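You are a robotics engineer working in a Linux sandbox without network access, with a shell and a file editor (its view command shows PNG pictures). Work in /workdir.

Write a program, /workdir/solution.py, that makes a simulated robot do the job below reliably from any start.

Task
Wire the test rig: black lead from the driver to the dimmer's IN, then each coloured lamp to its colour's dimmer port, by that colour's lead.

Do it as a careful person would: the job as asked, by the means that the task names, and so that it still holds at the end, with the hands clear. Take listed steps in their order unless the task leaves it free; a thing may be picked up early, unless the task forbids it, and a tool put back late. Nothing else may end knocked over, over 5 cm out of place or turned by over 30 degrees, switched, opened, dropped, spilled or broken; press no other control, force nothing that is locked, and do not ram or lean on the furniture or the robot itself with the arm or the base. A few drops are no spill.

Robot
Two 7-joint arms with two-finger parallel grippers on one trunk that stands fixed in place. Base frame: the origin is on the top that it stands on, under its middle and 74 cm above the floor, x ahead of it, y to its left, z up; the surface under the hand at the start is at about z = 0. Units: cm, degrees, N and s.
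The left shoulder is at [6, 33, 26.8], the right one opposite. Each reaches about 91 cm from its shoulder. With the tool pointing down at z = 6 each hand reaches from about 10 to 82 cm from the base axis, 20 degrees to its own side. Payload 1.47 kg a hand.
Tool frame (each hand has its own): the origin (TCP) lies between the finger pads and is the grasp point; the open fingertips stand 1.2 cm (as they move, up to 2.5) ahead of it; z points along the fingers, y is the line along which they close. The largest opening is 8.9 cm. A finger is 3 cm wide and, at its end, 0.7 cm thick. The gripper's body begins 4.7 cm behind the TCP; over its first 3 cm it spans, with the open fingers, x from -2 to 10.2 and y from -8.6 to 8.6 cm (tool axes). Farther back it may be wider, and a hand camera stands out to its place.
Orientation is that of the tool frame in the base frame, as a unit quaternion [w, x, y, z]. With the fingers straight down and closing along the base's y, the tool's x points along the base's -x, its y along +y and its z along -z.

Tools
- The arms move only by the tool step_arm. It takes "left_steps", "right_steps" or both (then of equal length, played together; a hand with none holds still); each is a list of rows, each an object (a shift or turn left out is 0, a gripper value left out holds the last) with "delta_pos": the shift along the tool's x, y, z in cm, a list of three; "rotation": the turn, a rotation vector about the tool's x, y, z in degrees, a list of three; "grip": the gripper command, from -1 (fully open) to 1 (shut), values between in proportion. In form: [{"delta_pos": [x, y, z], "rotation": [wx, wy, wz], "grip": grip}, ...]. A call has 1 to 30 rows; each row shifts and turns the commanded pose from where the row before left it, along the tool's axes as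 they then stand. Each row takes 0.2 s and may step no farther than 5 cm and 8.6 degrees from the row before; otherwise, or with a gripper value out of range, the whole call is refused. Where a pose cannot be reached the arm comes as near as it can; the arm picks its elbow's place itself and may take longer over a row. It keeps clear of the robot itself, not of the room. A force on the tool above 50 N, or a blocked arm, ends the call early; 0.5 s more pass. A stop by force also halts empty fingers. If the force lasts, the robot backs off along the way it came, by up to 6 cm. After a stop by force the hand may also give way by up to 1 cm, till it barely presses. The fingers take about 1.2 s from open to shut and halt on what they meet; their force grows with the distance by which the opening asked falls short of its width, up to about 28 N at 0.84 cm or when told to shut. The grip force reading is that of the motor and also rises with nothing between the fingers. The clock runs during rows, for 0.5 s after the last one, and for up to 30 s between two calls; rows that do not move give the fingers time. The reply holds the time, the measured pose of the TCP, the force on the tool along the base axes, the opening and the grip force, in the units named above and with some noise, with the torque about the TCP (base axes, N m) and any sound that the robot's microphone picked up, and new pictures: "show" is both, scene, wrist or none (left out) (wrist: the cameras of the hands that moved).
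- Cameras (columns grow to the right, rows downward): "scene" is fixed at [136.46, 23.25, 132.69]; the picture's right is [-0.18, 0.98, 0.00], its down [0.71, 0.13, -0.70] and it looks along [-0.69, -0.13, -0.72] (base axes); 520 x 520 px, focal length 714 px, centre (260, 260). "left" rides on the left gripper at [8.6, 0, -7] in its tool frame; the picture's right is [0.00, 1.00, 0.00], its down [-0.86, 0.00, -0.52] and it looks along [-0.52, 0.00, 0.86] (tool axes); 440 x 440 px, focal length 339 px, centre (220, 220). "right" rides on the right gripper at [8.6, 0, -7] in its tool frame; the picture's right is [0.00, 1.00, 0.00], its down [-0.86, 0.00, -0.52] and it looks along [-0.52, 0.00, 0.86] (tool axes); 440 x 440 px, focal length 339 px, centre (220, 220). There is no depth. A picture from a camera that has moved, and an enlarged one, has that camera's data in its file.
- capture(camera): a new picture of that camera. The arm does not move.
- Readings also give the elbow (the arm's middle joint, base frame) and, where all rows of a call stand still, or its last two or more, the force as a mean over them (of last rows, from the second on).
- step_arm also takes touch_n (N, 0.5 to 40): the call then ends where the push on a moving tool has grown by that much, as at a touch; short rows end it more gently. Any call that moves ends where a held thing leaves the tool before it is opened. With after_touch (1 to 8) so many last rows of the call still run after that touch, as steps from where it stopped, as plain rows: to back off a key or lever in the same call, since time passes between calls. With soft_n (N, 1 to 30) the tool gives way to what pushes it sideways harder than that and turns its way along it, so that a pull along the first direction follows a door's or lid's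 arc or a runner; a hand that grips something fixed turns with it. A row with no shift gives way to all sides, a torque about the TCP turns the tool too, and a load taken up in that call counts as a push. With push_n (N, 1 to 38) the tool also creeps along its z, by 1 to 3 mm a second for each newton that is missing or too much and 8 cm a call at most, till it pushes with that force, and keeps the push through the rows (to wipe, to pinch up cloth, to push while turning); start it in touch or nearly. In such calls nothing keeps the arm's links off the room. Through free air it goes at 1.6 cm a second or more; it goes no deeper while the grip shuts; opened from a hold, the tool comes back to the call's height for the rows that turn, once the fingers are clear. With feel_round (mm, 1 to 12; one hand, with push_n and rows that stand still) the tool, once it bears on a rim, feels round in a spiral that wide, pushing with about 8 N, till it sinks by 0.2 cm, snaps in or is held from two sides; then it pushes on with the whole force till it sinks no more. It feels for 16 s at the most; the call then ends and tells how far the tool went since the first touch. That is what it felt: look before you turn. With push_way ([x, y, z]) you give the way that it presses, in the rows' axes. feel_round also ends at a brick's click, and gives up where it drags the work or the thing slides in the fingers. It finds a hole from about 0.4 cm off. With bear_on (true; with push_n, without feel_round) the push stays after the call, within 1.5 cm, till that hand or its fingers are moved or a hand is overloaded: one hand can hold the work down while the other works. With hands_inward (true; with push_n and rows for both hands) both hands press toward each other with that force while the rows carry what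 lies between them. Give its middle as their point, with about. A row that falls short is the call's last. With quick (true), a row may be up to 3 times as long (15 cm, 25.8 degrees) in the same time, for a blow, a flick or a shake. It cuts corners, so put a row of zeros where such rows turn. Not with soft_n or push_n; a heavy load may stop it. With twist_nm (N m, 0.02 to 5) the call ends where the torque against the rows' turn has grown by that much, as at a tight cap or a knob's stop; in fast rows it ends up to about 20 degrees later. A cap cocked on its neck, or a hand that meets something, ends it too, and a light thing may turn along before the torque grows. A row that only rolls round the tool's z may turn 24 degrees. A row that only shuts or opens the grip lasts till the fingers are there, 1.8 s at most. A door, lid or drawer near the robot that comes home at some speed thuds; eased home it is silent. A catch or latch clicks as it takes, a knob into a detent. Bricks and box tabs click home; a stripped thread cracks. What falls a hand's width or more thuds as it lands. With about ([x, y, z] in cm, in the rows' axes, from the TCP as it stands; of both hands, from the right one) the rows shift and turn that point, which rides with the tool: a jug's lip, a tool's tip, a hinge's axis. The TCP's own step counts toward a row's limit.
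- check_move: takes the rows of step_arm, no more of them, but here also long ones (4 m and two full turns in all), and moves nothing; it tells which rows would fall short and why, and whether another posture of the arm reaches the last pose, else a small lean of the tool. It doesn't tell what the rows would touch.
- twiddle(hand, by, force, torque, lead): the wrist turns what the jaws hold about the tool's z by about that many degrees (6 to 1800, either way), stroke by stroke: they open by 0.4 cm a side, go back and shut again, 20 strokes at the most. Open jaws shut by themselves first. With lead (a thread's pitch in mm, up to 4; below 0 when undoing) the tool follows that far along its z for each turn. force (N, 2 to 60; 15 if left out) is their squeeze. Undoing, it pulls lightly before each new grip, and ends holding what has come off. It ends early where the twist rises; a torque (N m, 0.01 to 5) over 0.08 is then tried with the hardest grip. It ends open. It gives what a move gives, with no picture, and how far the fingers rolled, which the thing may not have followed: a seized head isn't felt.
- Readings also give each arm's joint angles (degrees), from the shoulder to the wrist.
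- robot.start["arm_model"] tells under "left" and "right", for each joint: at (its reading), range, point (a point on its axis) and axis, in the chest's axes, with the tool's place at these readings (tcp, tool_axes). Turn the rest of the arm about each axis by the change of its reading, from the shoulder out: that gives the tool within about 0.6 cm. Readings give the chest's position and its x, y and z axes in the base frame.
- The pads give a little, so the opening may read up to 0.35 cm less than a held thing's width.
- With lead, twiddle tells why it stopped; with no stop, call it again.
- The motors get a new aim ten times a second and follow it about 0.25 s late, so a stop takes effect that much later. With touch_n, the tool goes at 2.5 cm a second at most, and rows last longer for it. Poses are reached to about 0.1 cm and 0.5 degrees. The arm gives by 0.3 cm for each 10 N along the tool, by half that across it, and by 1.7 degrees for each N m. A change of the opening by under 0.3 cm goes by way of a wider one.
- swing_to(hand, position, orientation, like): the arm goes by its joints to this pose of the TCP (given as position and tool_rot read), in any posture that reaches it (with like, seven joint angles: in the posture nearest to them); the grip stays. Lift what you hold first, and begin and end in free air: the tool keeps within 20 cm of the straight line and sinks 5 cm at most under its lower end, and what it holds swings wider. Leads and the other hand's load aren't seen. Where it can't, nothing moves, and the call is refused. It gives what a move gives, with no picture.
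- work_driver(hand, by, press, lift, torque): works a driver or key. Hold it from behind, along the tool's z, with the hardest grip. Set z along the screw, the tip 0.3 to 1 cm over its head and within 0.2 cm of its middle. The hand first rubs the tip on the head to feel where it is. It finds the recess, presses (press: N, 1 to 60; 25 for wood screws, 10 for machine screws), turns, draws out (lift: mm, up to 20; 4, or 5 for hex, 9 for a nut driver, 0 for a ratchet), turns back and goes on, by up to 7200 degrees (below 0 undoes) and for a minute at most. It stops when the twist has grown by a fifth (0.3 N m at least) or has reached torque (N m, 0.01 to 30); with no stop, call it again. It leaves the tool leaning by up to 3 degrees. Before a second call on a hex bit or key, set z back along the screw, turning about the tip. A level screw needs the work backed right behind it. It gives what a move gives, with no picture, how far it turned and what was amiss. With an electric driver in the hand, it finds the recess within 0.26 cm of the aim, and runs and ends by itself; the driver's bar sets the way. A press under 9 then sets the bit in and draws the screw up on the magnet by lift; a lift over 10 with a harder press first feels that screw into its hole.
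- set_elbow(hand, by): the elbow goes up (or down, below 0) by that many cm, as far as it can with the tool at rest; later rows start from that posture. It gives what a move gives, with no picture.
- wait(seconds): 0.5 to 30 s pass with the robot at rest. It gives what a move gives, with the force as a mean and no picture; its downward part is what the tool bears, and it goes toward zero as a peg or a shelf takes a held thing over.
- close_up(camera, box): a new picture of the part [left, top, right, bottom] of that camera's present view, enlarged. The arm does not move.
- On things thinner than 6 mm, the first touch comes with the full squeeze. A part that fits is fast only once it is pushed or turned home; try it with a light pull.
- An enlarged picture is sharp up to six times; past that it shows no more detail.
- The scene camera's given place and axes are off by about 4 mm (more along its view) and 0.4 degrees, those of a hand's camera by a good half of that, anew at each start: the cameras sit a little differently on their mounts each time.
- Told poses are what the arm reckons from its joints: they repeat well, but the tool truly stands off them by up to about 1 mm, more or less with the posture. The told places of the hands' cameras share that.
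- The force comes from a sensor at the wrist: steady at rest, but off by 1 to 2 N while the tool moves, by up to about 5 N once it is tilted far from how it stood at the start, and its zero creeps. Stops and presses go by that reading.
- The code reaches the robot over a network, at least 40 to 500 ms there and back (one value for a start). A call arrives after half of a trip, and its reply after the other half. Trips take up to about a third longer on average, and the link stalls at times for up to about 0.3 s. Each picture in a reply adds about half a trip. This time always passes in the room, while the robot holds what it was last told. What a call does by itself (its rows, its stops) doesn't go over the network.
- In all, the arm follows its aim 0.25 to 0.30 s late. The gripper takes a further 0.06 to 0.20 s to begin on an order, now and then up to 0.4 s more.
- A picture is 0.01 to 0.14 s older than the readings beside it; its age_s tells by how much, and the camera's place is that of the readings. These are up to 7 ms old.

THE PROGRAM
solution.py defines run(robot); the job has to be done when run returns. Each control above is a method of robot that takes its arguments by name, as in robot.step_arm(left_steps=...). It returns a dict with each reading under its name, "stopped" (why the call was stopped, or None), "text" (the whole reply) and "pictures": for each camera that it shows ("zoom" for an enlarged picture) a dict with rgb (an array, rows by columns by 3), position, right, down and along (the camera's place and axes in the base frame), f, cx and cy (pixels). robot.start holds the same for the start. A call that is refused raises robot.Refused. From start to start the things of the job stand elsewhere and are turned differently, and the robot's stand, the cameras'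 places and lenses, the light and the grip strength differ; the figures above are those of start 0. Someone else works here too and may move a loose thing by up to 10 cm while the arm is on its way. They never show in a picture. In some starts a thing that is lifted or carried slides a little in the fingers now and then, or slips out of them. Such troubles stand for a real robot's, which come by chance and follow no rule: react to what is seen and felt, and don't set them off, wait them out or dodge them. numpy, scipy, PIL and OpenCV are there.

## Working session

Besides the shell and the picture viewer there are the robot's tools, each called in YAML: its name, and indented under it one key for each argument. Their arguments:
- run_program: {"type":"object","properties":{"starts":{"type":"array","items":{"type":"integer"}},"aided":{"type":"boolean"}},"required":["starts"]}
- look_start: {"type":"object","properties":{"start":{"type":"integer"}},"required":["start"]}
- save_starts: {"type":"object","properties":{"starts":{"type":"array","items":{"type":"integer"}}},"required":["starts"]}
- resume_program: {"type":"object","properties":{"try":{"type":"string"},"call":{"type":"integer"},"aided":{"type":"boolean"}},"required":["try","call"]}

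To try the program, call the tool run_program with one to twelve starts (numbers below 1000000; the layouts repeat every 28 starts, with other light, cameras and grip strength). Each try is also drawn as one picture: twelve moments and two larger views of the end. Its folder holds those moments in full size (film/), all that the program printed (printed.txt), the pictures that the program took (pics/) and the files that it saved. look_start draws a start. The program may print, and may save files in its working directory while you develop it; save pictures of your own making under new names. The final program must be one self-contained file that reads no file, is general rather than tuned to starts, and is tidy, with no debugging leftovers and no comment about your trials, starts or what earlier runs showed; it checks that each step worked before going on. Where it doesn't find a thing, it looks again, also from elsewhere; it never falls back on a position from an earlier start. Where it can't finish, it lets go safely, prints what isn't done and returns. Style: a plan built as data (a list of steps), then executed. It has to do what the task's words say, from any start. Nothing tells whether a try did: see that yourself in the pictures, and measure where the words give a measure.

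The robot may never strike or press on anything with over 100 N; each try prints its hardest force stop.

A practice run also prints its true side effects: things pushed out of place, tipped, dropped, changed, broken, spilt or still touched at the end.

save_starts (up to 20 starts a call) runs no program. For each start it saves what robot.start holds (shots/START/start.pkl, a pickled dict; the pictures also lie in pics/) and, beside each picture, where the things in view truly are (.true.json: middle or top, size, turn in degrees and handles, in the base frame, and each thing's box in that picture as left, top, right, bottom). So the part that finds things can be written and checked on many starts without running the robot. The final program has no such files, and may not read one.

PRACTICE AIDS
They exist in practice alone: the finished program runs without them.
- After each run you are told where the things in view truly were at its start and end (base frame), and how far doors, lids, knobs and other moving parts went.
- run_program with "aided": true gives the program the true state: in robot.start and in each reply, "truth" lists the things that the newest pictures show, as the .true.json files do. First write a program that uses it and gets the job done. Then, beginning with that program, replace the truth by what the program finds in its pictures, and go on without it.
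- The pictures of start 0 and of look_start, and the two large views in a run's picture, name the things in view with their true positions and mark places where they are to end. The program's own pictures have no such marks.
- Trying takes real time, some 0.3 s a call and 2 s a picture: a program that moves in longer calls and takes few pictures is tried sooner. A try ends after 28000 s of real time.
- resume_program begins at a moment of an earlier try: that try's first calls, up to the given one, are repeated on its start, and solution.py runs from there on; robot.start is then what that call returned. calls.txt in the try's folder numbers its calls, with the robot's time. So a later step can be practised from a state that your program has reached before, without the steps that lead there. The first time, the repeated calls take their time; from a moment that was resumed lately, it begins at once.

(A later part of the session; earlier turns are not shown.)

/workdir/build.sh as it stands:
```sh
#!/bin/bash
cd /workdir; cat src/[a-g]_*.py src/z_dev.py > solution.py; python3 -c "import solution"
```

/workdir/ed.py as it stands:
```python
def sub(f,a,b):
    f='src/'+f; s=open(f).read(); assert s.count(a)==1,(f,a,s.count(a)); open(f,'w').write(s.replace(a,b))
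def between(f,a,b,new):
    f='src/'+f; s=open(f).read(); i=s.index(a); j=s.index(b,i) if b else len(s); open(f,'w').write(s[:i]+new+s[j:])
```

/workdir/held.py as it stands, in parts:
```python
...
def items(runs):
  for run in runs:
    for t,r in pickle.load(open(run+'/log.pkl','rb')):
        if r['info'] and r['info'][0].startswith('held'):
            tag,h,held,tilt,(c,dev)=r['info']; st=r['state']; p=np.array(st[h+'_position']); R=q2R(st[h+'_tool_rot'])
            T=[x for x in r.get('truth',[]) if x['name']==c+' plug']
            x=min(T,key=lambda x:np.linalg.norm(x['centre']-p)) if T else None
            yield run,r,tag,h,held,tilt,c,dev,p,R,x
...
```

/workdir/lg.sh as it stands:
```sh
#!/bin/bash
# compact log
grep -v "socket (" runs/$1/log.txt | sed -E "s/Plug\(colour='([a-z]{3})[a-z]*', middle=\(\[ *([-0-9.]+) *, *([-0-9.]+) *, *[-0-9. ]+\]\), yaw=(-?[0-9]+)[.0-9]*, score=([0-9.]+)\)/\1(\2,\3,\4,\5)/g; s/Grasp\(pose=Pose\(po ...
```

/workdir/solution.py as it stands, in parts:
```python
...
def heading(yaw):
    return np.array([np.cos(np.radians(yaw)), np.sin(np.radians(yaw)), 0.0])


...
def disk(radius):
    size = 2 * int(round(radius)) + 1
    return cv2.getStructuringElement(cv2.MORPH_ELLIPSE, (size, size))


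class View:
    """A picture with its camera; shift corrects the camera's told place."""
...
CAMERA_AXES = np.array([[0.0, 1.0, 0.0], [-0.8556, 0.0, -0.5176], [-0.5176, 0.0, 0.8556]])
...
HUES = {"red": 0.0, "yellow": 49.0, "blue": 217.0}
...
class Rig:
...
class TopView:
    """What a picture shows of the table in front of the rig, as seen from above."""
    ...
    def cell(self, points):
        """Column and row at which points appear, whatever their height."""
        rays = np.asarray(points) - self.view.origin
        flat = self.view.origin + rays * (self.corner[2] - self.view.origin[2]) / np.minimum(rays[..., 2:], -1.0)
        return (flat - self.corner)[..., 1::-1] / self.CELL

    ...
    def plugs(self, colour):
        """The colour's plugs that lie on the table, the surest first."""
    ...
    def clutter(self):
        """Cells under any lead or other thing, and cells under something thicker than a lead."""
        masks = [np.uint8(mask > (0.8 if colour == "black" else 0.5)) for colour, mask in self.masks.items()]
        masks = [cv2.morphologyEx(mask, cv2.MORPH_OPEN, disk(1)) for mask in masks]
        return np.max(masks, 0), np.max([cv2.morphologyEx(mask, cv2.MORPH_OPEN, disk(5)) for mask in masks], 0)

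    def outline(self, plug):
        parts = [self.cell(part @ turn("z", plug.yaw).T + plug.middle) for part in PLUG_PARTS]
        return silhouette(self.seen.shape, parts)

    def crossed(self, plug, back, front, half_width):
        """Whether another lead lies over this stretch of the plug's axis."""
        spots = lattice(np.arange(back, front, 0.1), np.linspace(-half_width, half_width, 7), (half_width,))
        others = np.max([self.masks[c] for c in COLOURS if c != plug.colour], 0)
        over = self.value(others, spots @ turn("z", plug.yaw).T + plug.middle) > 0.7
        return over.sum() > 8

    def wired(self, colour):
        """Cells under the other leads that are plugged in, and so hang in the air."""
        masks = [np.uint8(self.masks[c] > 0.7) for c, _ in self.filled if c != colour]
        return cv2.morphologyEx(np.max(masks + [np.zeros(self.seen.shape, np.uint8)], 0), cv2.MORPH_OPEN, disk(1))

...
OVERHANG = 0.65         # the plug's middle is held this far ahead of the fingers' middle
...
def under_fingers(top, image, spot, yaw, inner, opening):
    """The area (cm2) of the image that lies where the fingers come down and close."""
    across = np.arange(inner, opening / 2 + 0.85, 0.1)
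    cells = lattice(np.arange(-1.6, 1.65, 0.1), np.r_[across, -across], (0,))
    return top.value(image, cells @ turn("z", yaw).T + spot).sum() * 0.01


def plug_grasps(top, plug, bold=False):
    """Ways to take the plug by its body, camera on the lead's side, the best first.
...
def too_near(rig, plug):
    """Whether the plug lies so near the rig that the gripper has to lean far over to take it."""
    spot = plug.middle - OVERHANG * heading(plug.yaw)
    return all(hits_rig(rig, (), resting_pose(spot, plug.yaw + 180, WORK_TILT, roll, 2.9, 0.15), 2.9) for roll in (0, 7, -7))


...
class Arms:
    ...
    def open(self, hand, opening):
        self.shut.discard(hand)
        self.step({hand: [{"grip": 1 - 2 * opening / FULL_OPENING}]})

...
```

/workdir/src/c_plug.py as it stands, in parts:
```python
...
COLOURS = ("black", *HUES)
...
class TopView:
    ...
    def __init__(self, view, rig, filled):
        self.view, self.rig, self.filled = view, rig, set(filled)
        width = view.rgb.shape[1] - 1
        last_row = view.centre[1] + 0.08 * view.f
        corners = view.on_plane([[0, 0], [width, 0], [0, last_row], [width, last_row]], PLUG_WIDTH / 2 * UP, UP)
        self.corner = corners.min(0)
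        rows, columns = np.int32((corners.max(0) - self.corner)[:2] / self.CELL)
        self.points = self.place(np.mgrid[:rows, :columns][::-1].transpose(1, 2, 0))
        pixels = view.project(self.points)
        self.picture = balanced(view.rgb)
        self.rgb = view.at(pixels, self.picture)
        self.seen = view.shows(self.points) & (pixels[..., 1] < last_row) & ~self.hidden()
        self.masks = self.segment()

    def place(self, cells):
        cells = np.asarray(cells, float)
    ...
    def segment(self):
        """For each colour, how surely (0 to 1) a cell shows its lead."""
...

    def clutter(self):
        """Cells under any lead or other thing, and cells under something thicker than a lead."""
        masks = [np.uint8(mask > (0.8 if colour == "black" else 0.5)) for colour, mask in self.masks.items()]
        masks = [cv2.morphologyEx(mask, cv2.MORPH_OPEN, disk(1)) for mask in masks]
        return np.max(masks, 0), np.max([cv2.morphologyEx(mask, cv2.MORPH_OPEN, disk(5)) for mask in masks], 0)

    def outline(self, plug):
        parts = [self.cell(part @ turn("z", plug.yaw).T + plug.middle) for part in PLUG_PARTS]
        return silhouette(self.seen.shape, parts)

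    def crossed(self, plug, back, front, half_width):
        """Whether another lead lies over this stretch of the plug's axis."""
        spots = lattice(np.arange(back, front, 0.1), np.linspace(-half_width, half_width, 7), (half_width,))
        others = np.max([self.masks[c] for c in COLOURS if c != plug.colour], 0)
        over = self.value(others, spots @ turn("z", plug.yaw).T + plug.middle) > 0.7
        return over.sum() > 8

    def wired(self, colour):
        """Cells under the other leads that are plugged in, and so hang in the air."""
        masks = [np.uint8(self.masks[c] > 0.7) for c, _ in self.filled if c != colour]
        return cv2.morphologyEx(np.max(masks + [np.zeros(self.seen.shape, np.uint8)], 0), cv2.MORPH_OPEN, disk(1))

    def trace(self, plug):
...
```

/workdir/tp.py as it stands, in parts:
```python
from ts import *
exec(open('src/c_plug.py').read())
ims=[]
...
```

```bash
cd /workdir && cat > why.py <<'E'
import pickle,sys,numpy as np,cv2
from solution import *
ims=[]
for spec in sys.argv[1:]:
    run,n,colour=spec.split(':'); n=int(n)
    log=pickle.load(open('runs/'+run+'/log.pkl','rb'))
    r=[r for t,r in log if r['n']==n][0]
    hand,p=list(r['pictures'].items())[0]
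    tool=np.array([p["right"],p["down"],p["along"]]).T@CAMERA_AXES
    top=TopView(View(p,tool@r['shift'][hand]),Rig(*r['rig']),r['filled'])
    plug=top.plugs(colour)[0]
    apart=1-cv2.dilate(top.outline(plug),disk(2))
    thin,thick=(i*apart for i in top.clutter()); w=top.wired(colour)
    yaw=plug.yaw+180; spot=plug.middle+OVERHANG*heading(yaw)
    print(spec,plug,'crossed',top.crossed(plug,-1.3,1.3,.45),top.crossed(plug,-4.5,-1.3,.1),[round(under_fingers(top,i,spot,yaw,.6,2.3),2) for i in (thin,thick,w)],len(plug_grasps(top,plug)))
    c=top.cell(plug.middle); crop=lambda im:cv2.resize(cv2.getRectSubPix(np.uint8(np.clip(im,0,255)),(130,130),(float(c[0]),float(c[1]))),None,fx=2,fy=2,interpolation=0)
    ims.append(np.vstack([crop(top.rgb),crop(np.dstack([top.masks['black']*255]*3)),crop(np.dstack([thick,thin,w])*255)]))
cv2.imwrite('v/a.png',np.hstack(ims)[:,:,::-1])
E
./lg.sh 014_start32 | grep -n -B3 -A1 "width=0.4" | grep close; echo; ./lg.sh 014_start34 | grep -n -B3 -A1 "width=0.4" | grep close
```

```text
14-[35 p15 t48] close [yel(26.79,40.12,88,0.88)]
23-[50 p19 t76] close [yel(27.14,-12.01,-89,0.87)]
59-[103 p32 t165] close [yel(32.4,34.29,88,0.86)]
80-[138 p41 t220] close [yel(37.4,-6.54,-98,0.85)]
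107-[184 p52 t291] close [red(33.28,-25.49,-90,0.83)]

5-[22 p12 t36] close [red(27.15,37.42,90,0.87)]
14-[35 p15 t60] close [red(27.97,-14.22,-87,0.87)]
61-[108 p33 t198] close [yel(39.14,-7.42,-94,0.84)]
126-[216 p59 t408] close [red(37.65,19.04,45,0.83)]
136-[232 p63 t440] close [red(37.25,19.19,81,0.80)]
```

```bash
cd /workdir && ./lg.sh 014_start32 | sed -n 98,110p | cut -c1-150; ./lg.sh 014_start34 | sed -n 58,84p | cut -c1-150
```

```text
[169 p48 t268] survey [red(30.77,28.75,93,0.87), red(31.47,-23.35,-89,0.85)]
[171 p49 t272] close [red(31.41,-23.36,-88,0.84)]
[172 p49 t272] grasp right [ 31.33, -19.96, 2.52]), y91.5, t0.0, r0), o1.9, width=0.8, c0.0)
[174 p49 t276] down 0.04 [ 0.5 0.2 -0.7]
[175 p49 t277] width 0.76 20.8
[175 p49 t277] shift [ 2.12 -2.12 0. ] (([ 33.54, -25.48, 0.7 ]), -88.5)
[179 p49 t284] SETBACK the plug first had to be drawn into the open
[182 p51 t287] STEP plug in the red lead at the lamp
[182 p51 t287] survey [red(30.88,26.53,91,0.86), red(33.47,-25.41,-90,0.85)]
[184 p52 t291] close [red(33.28,-25.49,-90,0.83)]
[185 p52 t291] grasp right [ 33.25, -20.99, 2.52]), y90.0, t0.0, r0.0), o1.9, width=0.4, c1.0)
[187 p52 t295] down 0.02 [0.4 1. 1. ]
[188 p52 t297] width 0.36 20.8
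[101 p30 t188] pull 3.60
[106 p32 t194] STEP plug in the yellow lead at the dimmer
[106 p32 t194] survey [yel(39.12,-7.57,-95,0.81)]
[108 p33 t198] close [yel(39.14,-7.42,-94,0.84)]
[109 p33 t198] grasp right [39.32, -1.43, 2.52]), y88.49, t0.0, r0.0), o1.9, width=0.4, c1.75)
[111 p33 t203] down 0.10 [-0.5 -0.8 2.9]
[112 p33 t205] width 0.36 27.6
[112 p33 t205] shift [3. 5.2 0. ] (([42.14, -2.23, 0.7 ]), -94.5)
[116 p33 t214] SETBACK the plug first had to be drawn into the open
[119 p35 t218] STEP plug in the yellow lead at the dimmer
[119 p35 t218] survey [yel(41.83,-2.16,-97,0.88)]
[121 p36 t223] close [yel(41.88,-2.09,-96,0.84)]
[122 p36 t223] grasp right [42.28, 1.29, 2.52]), y83.25, t0.0, r0), o1.9, width=0.8, c0.07)
[124 p36 t228] STOP (right hand): touch
[124 p36 t228] down 0.14 [ 0.1 -0.2 0.2]
[125 p36 t229] width 0.79 28.2
[125 p36 t229] shift [-1.5 2.6 0. ] (([40.38, 0.51, 0.7 ]), -96.75)
[129 p36 t237] SETBACK the plug first had to be drawn into the open
[132 p38 t241] STEP plug in the yellow lead at the dimmer
[132 p38 t241] survey [yel(40.17,0.33,-103,0.89)]
[134 p39 t245] close [yel(40.,0.4,-103,0.86)]
[135 p39 t245] grasp left [40.8 , 3.71, 2.52]), y76.49, t0.0, r0), o1.9, width=0.8, c0.0)
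[137 p39 t249] down 0.02 [-0.3 -0.3 0.2]
[138 p39 t251] width 0.76 27.8
[138 p39 t251] shift [-1.5 2.6 0. ] (([38.5, 3. , 0.7]), -103.5)
[142 p39 t258] SETBACK the plug first had to be drawn into the open
[145 p41 t262] STEP plug in the yellow lead at the dimmer
```

```bash
cd /workdir && python3 why.py 014_start32:103:yellow 014_start32:138:yellow 014_start32:171:red 014_start32:184:red 014_start34:121:yellow 014_start34:134:yellow
```

```text
014_start32:103:yellow Plug(colour='yellow', middle=array([32.4 , 34.29,  0.7 ]), yaw=88.5, score=0.8624793727273764) crossed False False [0.03, 0.0, 0.2] 0
014_start32:138:yellow Plug(colour='yellow', middle=array([37.4 , -6.54,  0.7 ]), yaw=-98.25, score=0.8543274348976895) crossed False True [0.7, 0.0, 0.7] 0
014_start32:171:red Plug(colour='red', middle=array([ 31.41, -23.36,   0.7 ]), yaw=-88.5, score=0.8414091057497031) crossed False False [0.0, 0.0, 0.13] 0
014_start32:184:red Plug(colour='red', middle=array([ 33.28, -25.49,   0.7 ]), yaw=-90.0, score=0.8373409168396304) crossed False False [0.01, 0.0, 0.76] 0
014_start34:121:yellow Plug(colour='yellow', middle=array([41.88, -2.09,  0.7 ]), yaw=-96.75, score=0.8475382057914578) crossed False False [0.0, 0.0, 0.24] 0
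014_start34:134:yellow Plug(colour='yellow', middle=array([40. ,  0.4,  0.7]), yaw=-103.5, score=0.8617381039106846) crossed False False [0.0, 0.0, 0.16] 0
```

View /workdir/v/a.png

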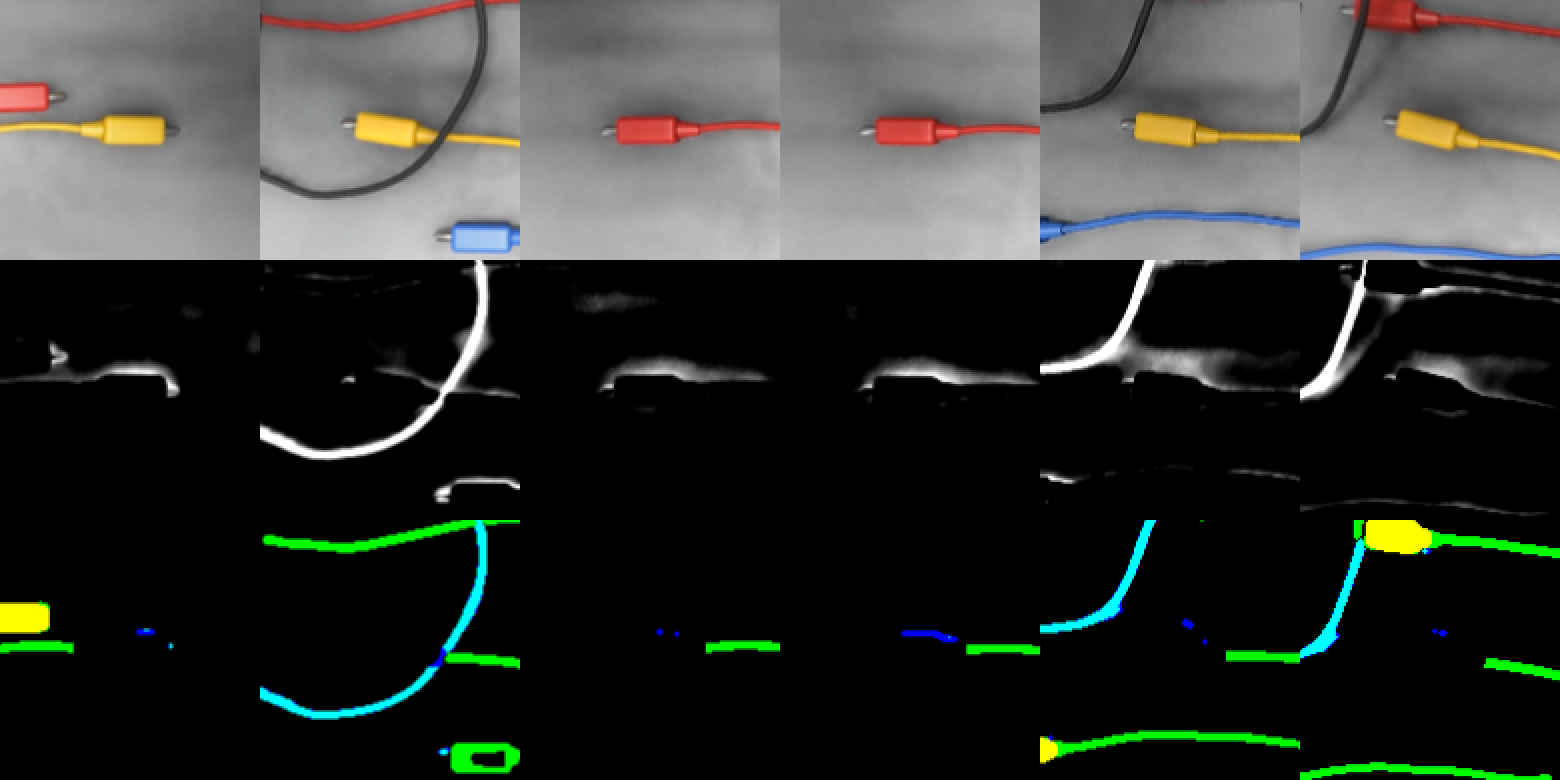

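```bash
cd /workdir && cat ed.py && python3 - <<'E'
from ed import *
between('src/c_plug.py','    def clutter(self):','    def outline(self, plug):','''    def solids(self):
        """For each colour, the cells that surely show its lead; the dark rim beside a coloured thing is its shadow."""
        solids = {colour: cv2.morphologyEx(np.uint8(self.masks[colour] > 0.5), cv2.MORPH_OPEN, disk(1)) for colour in HUES}
        solids = {colour: cv2.morphologyEx(solid, cv2.MORPH_CLOSE, disk(4)) for colour, solid in solids.items()}
        dark = np.uint8(self.masks["black"] > 0.75)
        free = cv2.morphologyEx(dark * (1 - cv2.dilate(np.max(list(solids.values()), 0), disk(5))), cv2.MORPH_OPEN, disk(1))
        labels, _ = ndimage.label(free)
        deep = np.bincount(labels.ravel(), (free * (self.masks["black"] > 0.95)).ravel()) > 20
        solids["black"] = dark * cv2.dilate(np.uint8(deep[labels]), disk(5))
        return solids

    def clutter(self):
        """Cells under any lead or other thing, and cells under something thicker than a lead."""
        solids = list(self.solid.values())
        return np.max(solids, 0), np.max([cv2.morphologyEx(solid, cv2.MORPH_OPEN, disk(5)) for solid in solids], 0)

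''')
sub('src/c_plug.py','''        self.masks = self.segment()
''','''        self.masks = self.segment()
        self.solid = self.solids()
''')
sub('src/c_plug.py','''        masks = [np.uint8(self.masks[c] > 0.7) for c, _ in self.filled if c != colour]
        return cv2.morphologyEx(np.max(masks + [np.zeros(self.seen.shape, np.uint8)], 0), cv2.MORPH_OPEN, disk(1))
''','''        return np.max([np.zeros(self.seen.shape, np.uint8)] + [self.solid[c] for c, _ in self.filled if c != colour], 0)
''')
E
grep -n "def outline" src/c_plug.py; ./build.sh; python3 why.py 014_start32:103:yellow 014_start32:138:yellow 014_start32:171:red 014_start32:184:red 014_start34:121:yellow 014_start34:134:yellow
cat > allhover.py <<'E'
import pickle,sys,numpy as np,cv2,glob,re,os
from multiprocessing import Pool
from solution import *
def one(d):
    out=[]
    log=pickle.load(open(d+'/log.pkl','rb'))
    txt=open(d+'/log.txt').read()
    for m in re.finditer(r"\[(\d+) p\d+ t\d+\] close \[Plug\(colour='(\w+)'",txt):
        n,colour=int(m[1]),m[2]
        r=[r for t,r in log if r['n']==n][0]
        hand,p=list(r['pictures'].items())[0]
        tool=np.array([p["right"],p["down"],p["along"]]).T@CAMERA_AXES
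        top=TopView(View(p,tool@r['shift'][hand]),Rig(*r['rig']),r['filled'])
        plugs=top.plugs(colour)
        if not plugs: out.append((d,n,colour,'none')); continue
        g=plug_grasps(top,plugs[0])
        out.append((d,n,colour,'near' if too_near(top.rig,plugs[0]) else round(g[0].cost,1) if g else 'EMPTY'))
    return out
if __name__=='__main__':
    res=sum(Pool(4).map(one,sys.argv[1:]),[])
    from collections import Counter
    print(Counter(str(r[3]) for r in res))
    print(' '.join(f"{os.path.basename(d)}:{n}:{c}" for d,n,c,x in res if x in('EMPTY','none')))
E
nproc; time python3 allhover.py runs/014_* runs/011_* runs/013_*
```

```text
def sub(f,a,b):
    f='src/'+f; s=open(f).read(); assert s.count(a)==1,(f,a,s.count(a)); open(f,'w').write(s.replace(a,b))
def between(f,a,b,new):
    f='src/'+f; s=open(f).read(); i=s.index(a); j=s.index(b,i) if b else len(s); open(f,'w').write(s[:i]+new+s[j:])
200:    def outline(self, plug):
014_start32:103:yellow Plug(colour='yellow', middle=array([32.4 , 34.29,  0.7 ]), yaw=88.5, score=0.8624793727273764) crossed False False [0.03, 0.0, 0.2] 0
014_start32:138:yellow Plug(colour='yellow', middle=array([37.4 , -6.54,  0.7 ]), yaw=-98.25, score=0.8543274348976895) crossed False True [0.7, 0.0, 0.7] 0
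014_start32:171:red Plug(colour='red', middle=array([ 31.41, -23.36,   0.7 ]), yaw=-88.5, score=0.8414091057497031) crossed False False [0.0, 0.0, 0.13] 0
014_start32:184:red Plug(colour='red', middle=array([ 33.28, -25.49,   0.7 ]), yaw=-90.0, score=0.8373409168396304) crossed False False [0.01, 0.0, 0.76] 0
014_start34:121:yellow Plug(colour='yellow', middle=array([41.88, -2.09,  0.7 ]), yaw=-96.75, score=0.8475382057914578) crossed False False [0.0, 0.0, 0.24] 0
014_start34:134:yellow Plug(colour='yellow', middle=array([40. ,  0.4,  0.7]), yaw=-103.5, score=0.8617381039106846) crossed False False [0.0, 0.0, 0.16] 0
2Traceback (most recent call last):
  File "<stdin>", line 2, in <module>
  File "/workdir/ed.py", line 4, in between
    f='src/'+f; s=open(f).read(); i=s.index(a); j=s.index(b,i) if b else len(s); open(f,'w').write(s[:i]+new+s[j:])
                  ~~~~^^^
FileNotFoundError: [Errno 2] No such file or directory: 'src/src/c_plug.py'
multiprocessing.pool.RemoteTraceback: 
"""
Traceback (most recent call last):
  File "/workdir/allhover.py", line 6, in one
    log=pickle.load(open(d+'/log.pkl','rb'))
                    ~~~~^^^^^^^^^^^^^^^^^^^
FileNotFoundError: [Errno 2] No such file or directory: 'runs/013_start6/log.pkl'
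"""

The above exception was the direct cause of the following exception:

Traceback (most recent call last):
  File "/workdir/allhover.py", line 20, in <module>
    res=sum(Pool(4).map(one,sys.argv[1:]),[])
            ~~~~~~~~~~~^^^^^^^^^^^^^^^^^^
FileNotFoundError: [Errno 2] No such file or directory: 'runs/013_start6/log.pkl'

real	0m7.346s
user	0m13.389s
sys	0m0.769s
```

```bash
cd /workdir && sed -i 's/Pool(4)/Pool(2)/' allhover.py && echo OLD && python3 allhover.py runs/014_* runs/011_* && python3 - <<'E'
from ed import *
between('c_plug.py','    def clutter(self):','    def outline(self, plug):','''    def solids(self):
        """For each colour, the cells that surely show its lead; the dark rim beside a coloured thing is its shadow."""
        solids = {colour: cv2.morphologyEx(np.uint8(self.masks[colour] > 0.5), cv2.MORPH_OPEN, disk(1)) for colour in HUES}
        solids = {colour: cv2.morphologyEx(solid, cv2.MORPH_CLOSE, disk(4)) for colour, solid in solids.items()}
        dark = np.uint8(self.masks["black"] > 0.75)
        free = cv2.morphologyEx(dark * (1 - cv2.dilate(np.max(list(solids.values()), 0), disk(5))), cv2.MORPH_OPEN, disk(1))
        labels, _ = ndimage.label(free)
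        deep = np.bincount(labels.ravel(), (free * (self.masks["black"] > 0.95)).ravel()) > 20
        solids["black"] = dark * cv2.dilate(np.uint8(deep[labels]), disk(5))
        return solids

    def clutter(self):
        """Cells under any lead or other thing, and cells under something thicker than a lead."""
        solids = list(self.solid.values())
        return np.max(solids, 0), np.max([cv2.morphologyEx(solid, cv2.MORPH_OPEN, disk(5)) for solid in solids], 0)

''')
sub('c_plug.py','''        self.masks = self.segment()
''','''        self.masks = self.segment()
        self.solid = self.solids()
''')
sub('c_plug.py','''        masks = [np.uint8(self.masks[c] > 0.7) for c, _ in self.filled if c != colour]
        return cv2.morphologyEx(np.max(masks + [np.zeros(self.seen.shape, np.uint8)], 0), cv2.MORPH_OPEN, disk(1))
''','''        return np.max([np.zeros(self.seen.shape, np.uint8)] + [self.solid[c] for c, _ in self.filled if c != colour], 0)
''')
sub('c_plug.py','''        others = np.max([self.masks[c] for c in COLOURS if c != plug.colour], 0)
        over =''','''        others = np.max([self.solid[c] for c in COLOURS if c != plug.colour], 0)
        over =''')
E
./build.sh; echo NEW; python3 allhover.py runs/014_* runs/011_*
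```

```text
OLD
Counter({'0.0': 60, 'EMPTY': 30, 'near': 28, '0.6': 6, '1.0': 3, '0.9': 3, '2.8': 2, '2.4': 2, '2.5': 2, '2.9': 2, 'none': 2, '1.5': 1, '2.7': 1})
014_start32:103:yellow 014_start32:138:yellow 014_start32:171:red 014_start32:184:red 014_start34:108:yellow 014_start34:121:yellow 014_start34:134:yellow 014_start34:167:red 014_start34:200:red 014_start34:216:red 014_start34:232:red 014_start34:247:red 014_start43:110:yellow 014_start43:119:yellow 014_start47:97:yellow 014_start50:66:black 014_start50:141:yellow 014_start50:194:red 011_start15:182:yellow 011_start19:157:blue 011_start20:121:red 011_start22:57:black 011_start22:97:yellow 011_start22:108:yellow 011_start22:123:yellow 011_start22:163:red 011_start4:77:yellow 011_start4:112:yellow 011_start4:122:yellow 011_start4:160:red 011_start4:220:blue 011_start6:81:yellow
NEW
Counter({'0.0': 66, 'near': 28, 'EMPTY': 25, '0.6': 6, '1.0': 3, '0.9': 3, '2.8': 2, '2.4': 2, '2.9': 2, 'none': 2, '1.5': 1, '2.3': 1, '2.7': 1})
014_start32:138:yellow 014_start34:108:yellow 014_start34:167:red 014_start34:200:red 014_start34:216:red 014_start34:232:red 014_start34:247:red 014_start43:110:yellow 014_start43:119:yellow 014_start47:57:black 014_start50:66:black 014_start50:141:yellow 014_start50:194:red 011_start15:182:yellow 011_start19:41:black 011_start19:157:blue 011_start20:121:red 011_start22:57:black 011_start22:97:yellow 011_start22:108:yellow 011_start22:123:yellow 011_start22:163:red 011_start4:77:yellow 011_start4:112:yellow 011_start4:122:yellow 011_start4:220:blue 011_start6:81:yellow
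```

```bash
cd /workdir && python3 - <<'E'
s=open('why.py').read()
s=s.replace("    plug=top.plugs(colour)[0]\n","    if not top.plugs(colour): print(spec,'none'); continue\n    plug=top.plugs(colour)[0]\n")
s=s.replace("print(spec,plug,","print(len(ims),spec,")
s=s.replace("ims.append(np.vstack([crop(top.rgb),crop(np.dstack([top.masks['black']*255]*3)),crop(np.dstack([thick,thin,w])*255)]))","ims.append(np.vstack([crop(top.rgb),crop(np.dstack([thick,thin,w])*255)]))")
s=s.replace("fx=2,fy=2,interpolation=0","fx=1.3,fy=1.3")
s=s.replace("cv2.imwrite('v/a.png',np.hstack(ims)[:,:,::-1])","while len(ims)%9: ims.append(ims[0]*0)\ncv2.imwrite('v/a.png',np.vstack([np.hstack(ims[i:i+9]) for i in range(0,len(ims),9)])[:,:,::-1])")
open('why.py','w').write(s)
E
python3 why.py 014_start32:138:yellow 014_start34:108:yellow 014_start34:167:red 014_start34:200:red 014_start34:216:red 014_start34:232:red 014_start34:247:red 014_start43:110:yellow 014_start43:119:yellow 014_start47:57:black 014_start50:66:black 014_start50:141:yellow 014_start50:194:red 011_start15:182:yellow 011_start19:41:black 011_start19:157:blue 011_start20:121:red 011_start22:57:black 011_start22:97:yellow 011_start22:108:yellow 011_start22:123:yellow 011_start22:163:red 011_start4:77:yellow 011_start4:112:yellow 011_start4:122:yellow 011_start4:220:blue 011_start6:81:yellow
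```

```text
0 014_start32:138:yellow crossed False False [0.7, 0.0, 0.7] 0
1 014_start34:108:yellow crossed False False [0.91, 0.0, 0.91] 0
2 014_start34:167:red crossed False False [0.24, 0.0, 0.42] 0
3 014_start34:200:red crossed False False [0.39, 0.0, 0.39] 0
4 014_start34:216:red crossed False False [0.2, 0.0, 0.2] 0
5 014_start34:232:red crossed False False [1.45, 0.0, 1.67] 0
6 014_start34:247:red crossed False False [1.55, 0.0, 1.71] 0
7 014_start43:110:yellow crossed False False [0.74, 0.0, 0.74] 0
8 014_start43:119:yellow crossed False False [0.75, 0.0, 0.75] 0
9 014_start47:57:black crossed False True [0.83, 0.0, 0.0] 0
10 014_start50:66:black crossed False True [0.2, 0.06, 0.0] 0
11 014_start50:141:yellow crossed False False [0.97, 0.0, 0.97] 0
12 014_start50:194:red crossed False False [1.58, 0.0, 1.58] 0
13 011_start15:182:yellow crossed False False [1.06, 0.0, 1.21] 0
14 011_start19:41:black crossed False True [0.85, 0.0, 0.0] 0
15 011_start19:157:blue crossed False False [1.45, 0.0, 1.45] 0
16 011_start20:121:red crossed False False [1.17, 0.0, 1.23] 0
17 011_start22:57:black crossed False True [0.67, 0.0, 0.0] 0
18 011_start22:97:yellow crossed False False [0.9, 0.0, 0.9] 0
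19 011_start22:108:yellow crossed False False [1.16, 0.0, 1.16] 0
20 011_start22:123:yellow crossed False False [1.36, 0.0, 1.36] 0
21 011_start22:163:red crossed False False [1.21, 0.0, 1.56] 0
22 011_start4:77:yellow crossed False False [0.39, 0.35, 0.0] 0
011_start4:112:yellow none
011_start4:122:yellow none
23 011_start4:220:blue crossed False False [0.92, 0.0, 1.35] 0
24 011_start6:81:yellow crossed False False [0.91, 0.0, 0.91] 0
```

View /workdir/v/a.png

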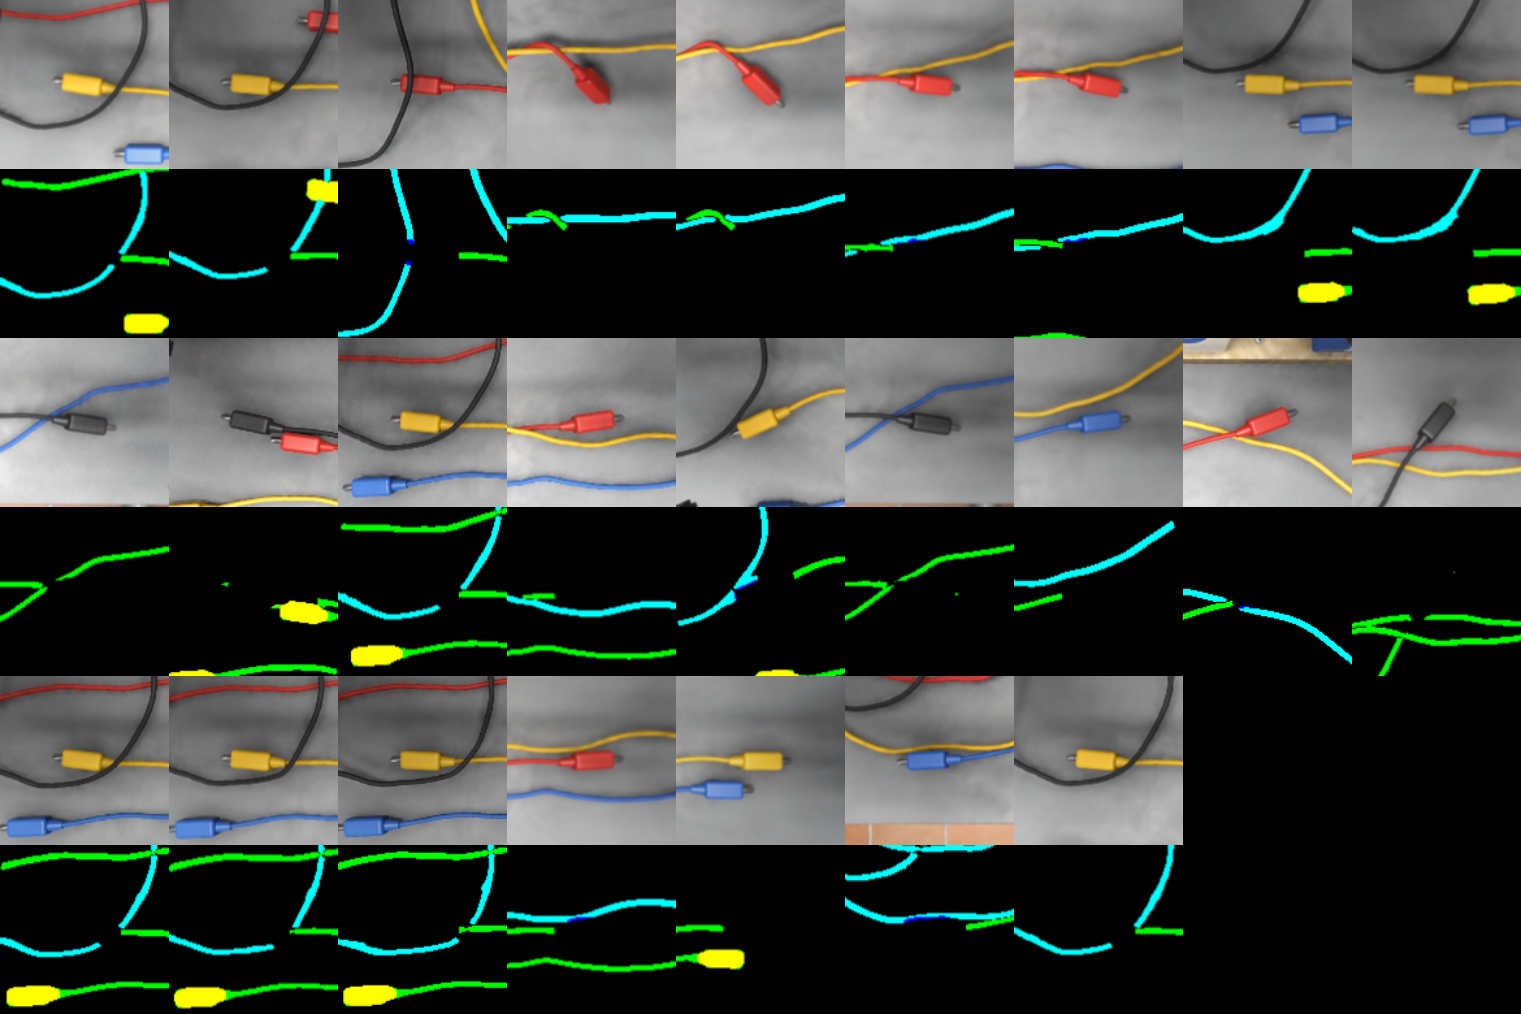

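```bash
cd /workdir && python3 - <<'E'
from ed import *
sub('c_plug.py','''        others = np.max([self.solid[c] for c in COLOURS if c != plug.colour], 0)
        over =''','''        others = np.max([self.masks[c] for c in COLOURS if c != plug.colour], 0)
        over =''')
sub('c_plug.py','np.uint8(deep[labels]), disk(5))','np.uint8(deep[labels]), disk(12))')
E
./build.sh; python3 allhover.py runs/014_* | head -1; ./lg.sh 014_start34 | sed -n 1,26p | cut -c1-140; python3 story.py 014_start34 0 200
```

```text
Counter({'0.0': 38, 'near': 15, 'EMPTY': 13, '0.6': 4, '2.8': 2, '2.4': 2, '1.0': 2, '2.5': 1, '1.5': 1, '2.9': 1})
[20 p11 t31] STEP lay out the blue lead
[20 p11 t31] survey [blu(46.89,-9.98,-88,0.84), blu(44.96,29.25,93,0.82)]
[20 p11 t31] STEP lay out the red lead
[20 p11 t31] survey [red(26.73,37.57,91,0.87), red(27.99,-14.95,-90,0.87)]
[22 p12 t36] close [red(27.15,37.42,90,0.87)]
[23 p12 t36] grasp left [27.05, 31.93, 2.52]), y-89.25, t0.0, r0.0), o1.9, width=0.4, c1.5)
[25 p12 t40] down -0.04 [0.1 0.2 0.4]
[26 p12 t42] width 0.32 28.1
[26 p12 t42] shift [6. 0. 0.] (([33.15, 37.42, 0.7 ]), 90.75)
[28 p12 t48] STOP (left hand): touchi
[30 p12 t51] SETBACK a plug first had to be drawn into the open
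[33 p14 t55] STEP lay out the red lead
[33 p14 t55] survey [red(28.01,-14.53,-88,0.87), red(32.95,37.52,84,0.85)]
[35 p15 t60] close [red(27.97,-14.22,-87,0.87)]
[36 p15 t60] grasp right [27.75, -8.73, 2.52]), y89.74, t0.0, r0.0), o1.9, width=0.4, c1.5)
[38 p15 t65] down 0.08 [-1. -0.7 3.6]
[39 p15 t67] width 0.36 27.4
[39 p15 t67] shift [4.5 0. 0. ] (([ 32.47, -14.22, 0.7 ]), -87.75)
[43 p15 t75] SETBACK a plug first had to be drawn into the open
[46 p17 t79] STEP lay out the red lead
[46 p17 t79] survey [red(32.27,-14.49,-92,0.86), red(32.91,37.65,82,0.84)]
[46 p17 t79] STEP lay out the yellow lead
[46 p17 t79] survey [yel(39.77,-21.91,-83,0.89), yel(33.41,30.19,94,0.73)]
[46 p17 t79] STEP lay out the black lead
[46 p17 t79] survey [bla(45.37,-19.26,-78,0.83), bla(37.31,19.35,102,0.75)]
[46 p17 t79] STEP plug in the black lead at the driver
```

View /workdir/v/a.png

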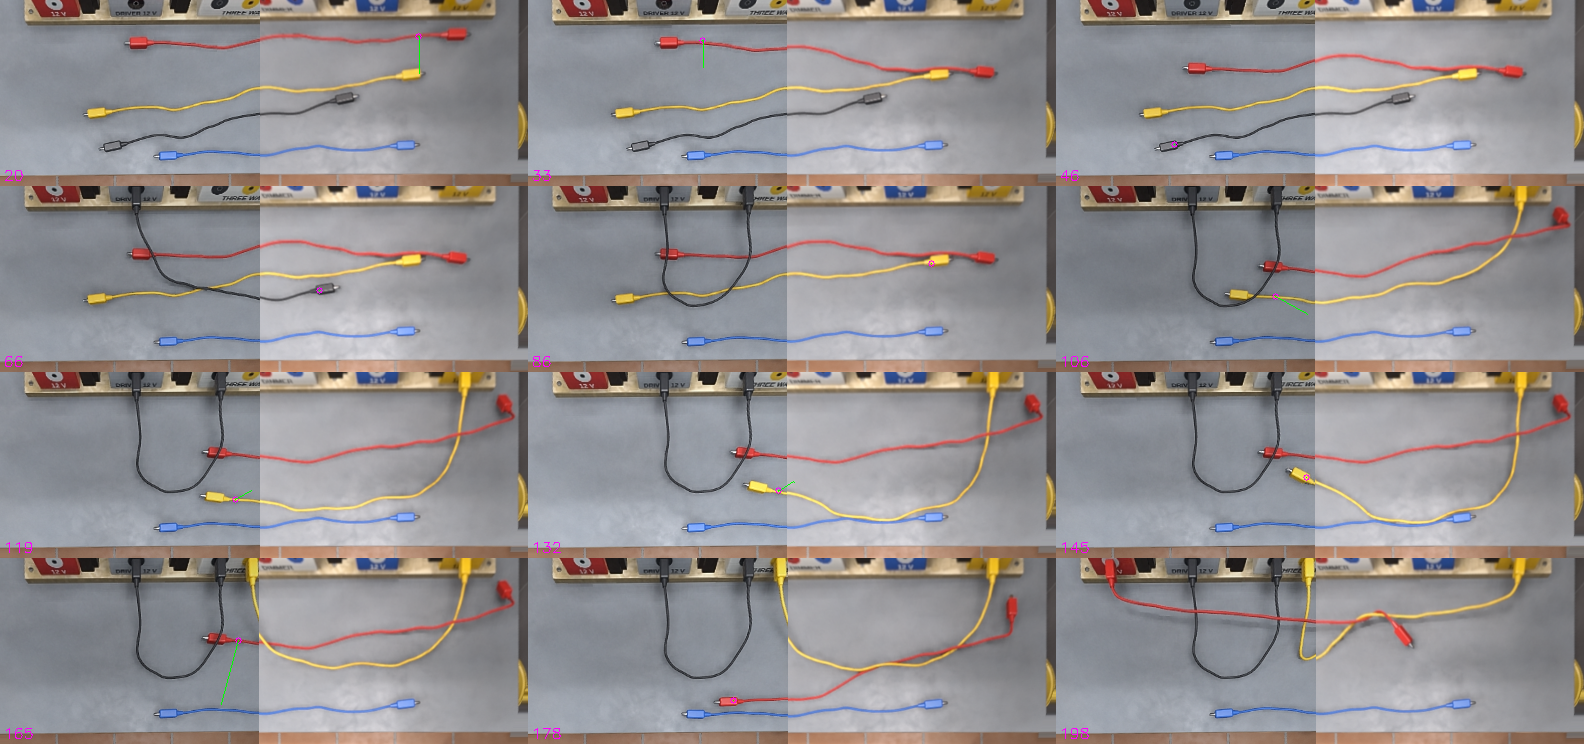

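```bash
cd /workdir && ./lg.sh 014_start34 | sed -n 47,58p | cut -c1-140; ./lg.sh 014_start34 | sed -n 104,175p | grep -v "hold\|down\|survey"| cut -c1-130; python3 why.py 014_start34:88:yellow 014_start32:83:black; python3 - <<'E'
import cv2
im=cv2.imread('v/a.png')[:,:340]; cv2.imwrite('v/a.png',cv2.resize(im,None,fx=2,fy=2))
E
```

```text
[81 p25 t152] pull 3.38
[86 p27 t159] STEP plug in the yellow lead at the lamp
[86 p27 t159] survey [yel(39.75,-21.92,-83,0.89), yel(33.41,30.17,96,0.73)]
[88 p28 t164] close [yel(33.7,30.04,96,0.76)]
[89 p28 t164] grasp left [33.79, 29.22, 3.08]), y-84.0, t5.0, r0), o2.9, width=1.4, c2.36)
[91 p28 t168] down 0.06 [-0.3 -0.1 0.2]
[92 p28 t170] width 1.4 28.1
[95 p29 t178] hold [-0.56 2.53 5.02] 0.51 0.58
[97 p30 t180] hold [-0.61 2.61 5.02] 0.61 0.63
[99 p30 t186] push snap [ 1.4 -0.3 0.1] [[-0.93, -0.04, 0.07]]
[99 p30 t186] depth 1.16
[101 p30 t188] pull 3.60
[178 p49 t322] STEP plug in the red lead at the lamp
[180 p50 t327] close [red(44.91,-4.51,-87,0.87)]
[181 p50 t327] grasp right [44.88, -3.68, 3.08]), y92.25, t5.0, r0), o2.9, width=1.4, c2.83)
[184 p50 t333] width 1.4 27.9
[191 p52 t357] push snap [ 2. -0.3 -0.2] [[-0.88, 0.03, 0.05]]
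[191 p52 t357] depth 1.44
[193 p52 t359] pull 3.68
[198 p54 t364] STEP plug in the red lead at the dimmer
[200 p55 t371] close [red(34.6,19.73,45,0.75)]
[203 p56 t377] grasp left [32.57, 16.96, 2.79]), y-134.99, t0.0, r-14), o1.4, width=0.8, c27.45)
[206 p56 t387] width 0.79 27.9
[206 p56 t387] shift [ 5.8 -1.55 0. ] (([40.4 , 18.18, 0.7 ]), 45.0)
[207 p56 t390] STOP (left hand): touch
[207 p56 t390] SETBACK the left hand did not arrive ((left hand): touch)
[214 p58 t402] STEP plug in the red lead at the dimmer
[216 p59 t408] close [red(37.65,19.04,45,0.83)]
[219 p60 t414] grasp left [34.46, 15.38, 2.52]), y-89.58, t0.0, r0.0), o2.29, width=0.4, c21.10)
[221 p60 t421] STOP (left hand): touchi
[222 p60 t422] width 0.36 28.3
[222 p60 t422] shift [-0. -3. 0.] (([37.65, 16.04, 0.7 ]), 45.75)
[223 p60 t425] STOP (left hand): touch
[223 p60 t425] SETBACK the left hand did not arrive ((left hand): touch)
[230 p62 t435] STEP plug in the red lead at the dimmer
[232 p63 t440] close [red(37.25,19.19,81,0.80)]
[235 p64 t444] grasp left [37.92, 0.2 , 2.52]), y-97.74, t0.0, r0.0), o1.9, width=0.4, c8.5)
[238 p64 t453] width 0.29 27.7
[238 p64 t453] shift [ 2.6 -1.5 0. ] (([37.28, 17.1 , 0.7 ]), 93.09)
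[242 p64 t461] SETBACK the plug first had to be drawn into the open
[245 p66 t465] STEP plug in the red lead at the dimmer
[247 p67 t470] close [red(39.31,17.63,78,0.80)]
[248 p67 t470] grasp left [39.13, 16.82, 3.08]), y-102.00, t5.0, r0), o2.9, width=1.4, c3.47)
[251 p67 t476] width 1.44 27.8
[258 p69 t493] push snap [ 1.5 -0.3 0. ] [[-0.91, -0.06, 0.15]]
[258 p69 t493] depth 1.20
[260 p69 t495] pull 4.01
[265 p71 t501] STEP plug in the blue lead at the lamp
[267 p72 t505] close [blu(45.34,29.06,96,0.84)]
[268 p72 t505] grasp left [45.43, 28.24, 2.75]), y-84.00, t5.0, r0), o2.9, width=1.4, c0.0)
[271 p72 t511] width 1.4 27.9
[278 p74 t532] push snap [ 2.1 0.6 -0.8] [[-0.61, -0.07, 0.06]]
[278 p74 t532] depth 1.16
[280 p74 t534] pull 3.89
[285 p76 t540] STEP plug in the blue lead at the dimmer
[287 p77 t544] close [blu(46.6,-3.79,-75,0.87)]
[288 p77 t544] grasp right [46.38, -2.99, 2.75]), y105.0, t5.0, r0), o2.9, width=1.4, c0.0)
[291 p77 t550] width 1.4 27.5
[298 p79 t572] push snap [ 1.6 -0.4 -0.5] [[-0.69, 0.0, 0.12]]
[298 p79 t572] depth 1.16
[300 p79 t574] pull 2.49
0 014_start34:88:yellow crossed False False [0.86, 0.0, 0.0] 50
1 014_start32:83:black crossed False False [1.25, 0.0, 0.0] 50
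```

View /workdir/v/a.png

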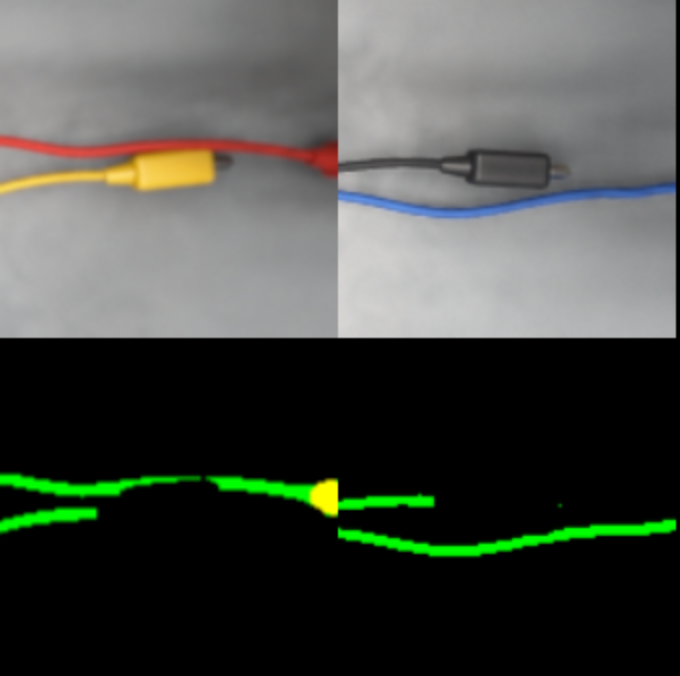

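```bash
cd /workdir && cat > pic.py <<'E'
import pickle,sys,numpy as np,cv2
ims=[]
for spec in sys.argv[1:]:
    run,*ns=spec.split(':')
    log={r['n']:r for t,r in pickle.load(open('runs/'+run+'/log.pkl','rb'))}
    for n in ns:
        for p in log[int(n)]['pictures'].values():
            im=cv2.resize(np.uint8(p['rgb']),(380,380),interpolation=cv2.INTER_AREA); cv2.putText(im,run[4:]+':'+n,(3,14),0,.5,(255,0,255)); ims.append(im)
k=min(4,len(ims))
while len(ims)%k: ims.append(ims[0]*0)
cv2.imwrite('v/a.png',np.vstack([np.hstack(ims[i:i+k]) for i in range(0,len(ims),k)])[:,:,::-1])
E
python3 pic.py 014_start34:88:95:97; grep -h " hold " runs/01[14]_*/log.txt | awk '{print $NF}' | sort | uniq -c
```

```text
      1 0.58
      1 0.63
      1 0.94
      2 0.97
     91 1.0
```

View /workdir/v/a.png

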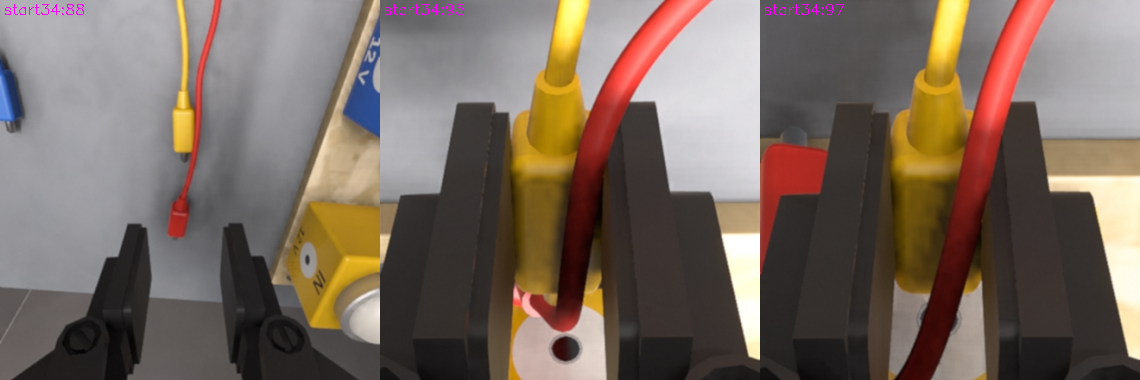

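```bash
cd /workdir && python3 - <<'E'
import pickle,numpy as np
log=pickle.load(open('runs/014_start34/log.pkl','rb'))
last=None
for t,r in log:
    tr=r.get('truth')
    if not tr: continue
    if last is None: print(str(tr)[:900]); last=0
    break
E
```

```text
[{'name': 'blue lead', 'centre': [46.1, 9.6, 0.2], 'corners': [[45.4, 26.8, 0.7], [46.8, -7.6, 0.7], [46.8, -7.6, 0.7], [45.4, 26.8, 0.7]], 'top_z': 0.7}, {'name': 'blue plug', 'centre': [46.9, -9.9, 0.7], 'size': [1.4, 1.4, 5.0], 'yaw': -71.0, 'tilt': 90, 'foot_top_z': [0.0, 1.4]}, {'name': 'blue plug', 'centre': [45.3, 29.0, 0.7], 'size': [1.4, 1.4, 5.0], 'yaw': 105.0, 'tilt': 90, 'foot_top_z': [0.0, 1.4]}, {'name': 'black lead', 'centre': [41.5, 0.0, 0.2], 'corners': [[38.0, 16.9, 0.7], [44.8, -16.9, 0.7], [44.8, -16.9, 0.7], [38.0, 16.9, 0.7]], 'top_z': 0.7}, {'name': 'black plug', 'centre': [45.3, -19.1, 0.7], 'size': [1.4, 1.4, 5.0], 'yaw': -60.0, 'tilt': 90, 'foot_top_z': [0.0, 1.4]}, {'name': 'black plug', 'centre': [37.6, 19.1, 0.7], 'size': [1.4, 1.4, 5.0], 'yaw': 118.0, 'tilt': 90, 'foot_top_z': [0.0, 1.4]}, {'name': 'yellow lead', 'centre': [36.8, 4.2, 0.2], 'corners': [[34.0
```

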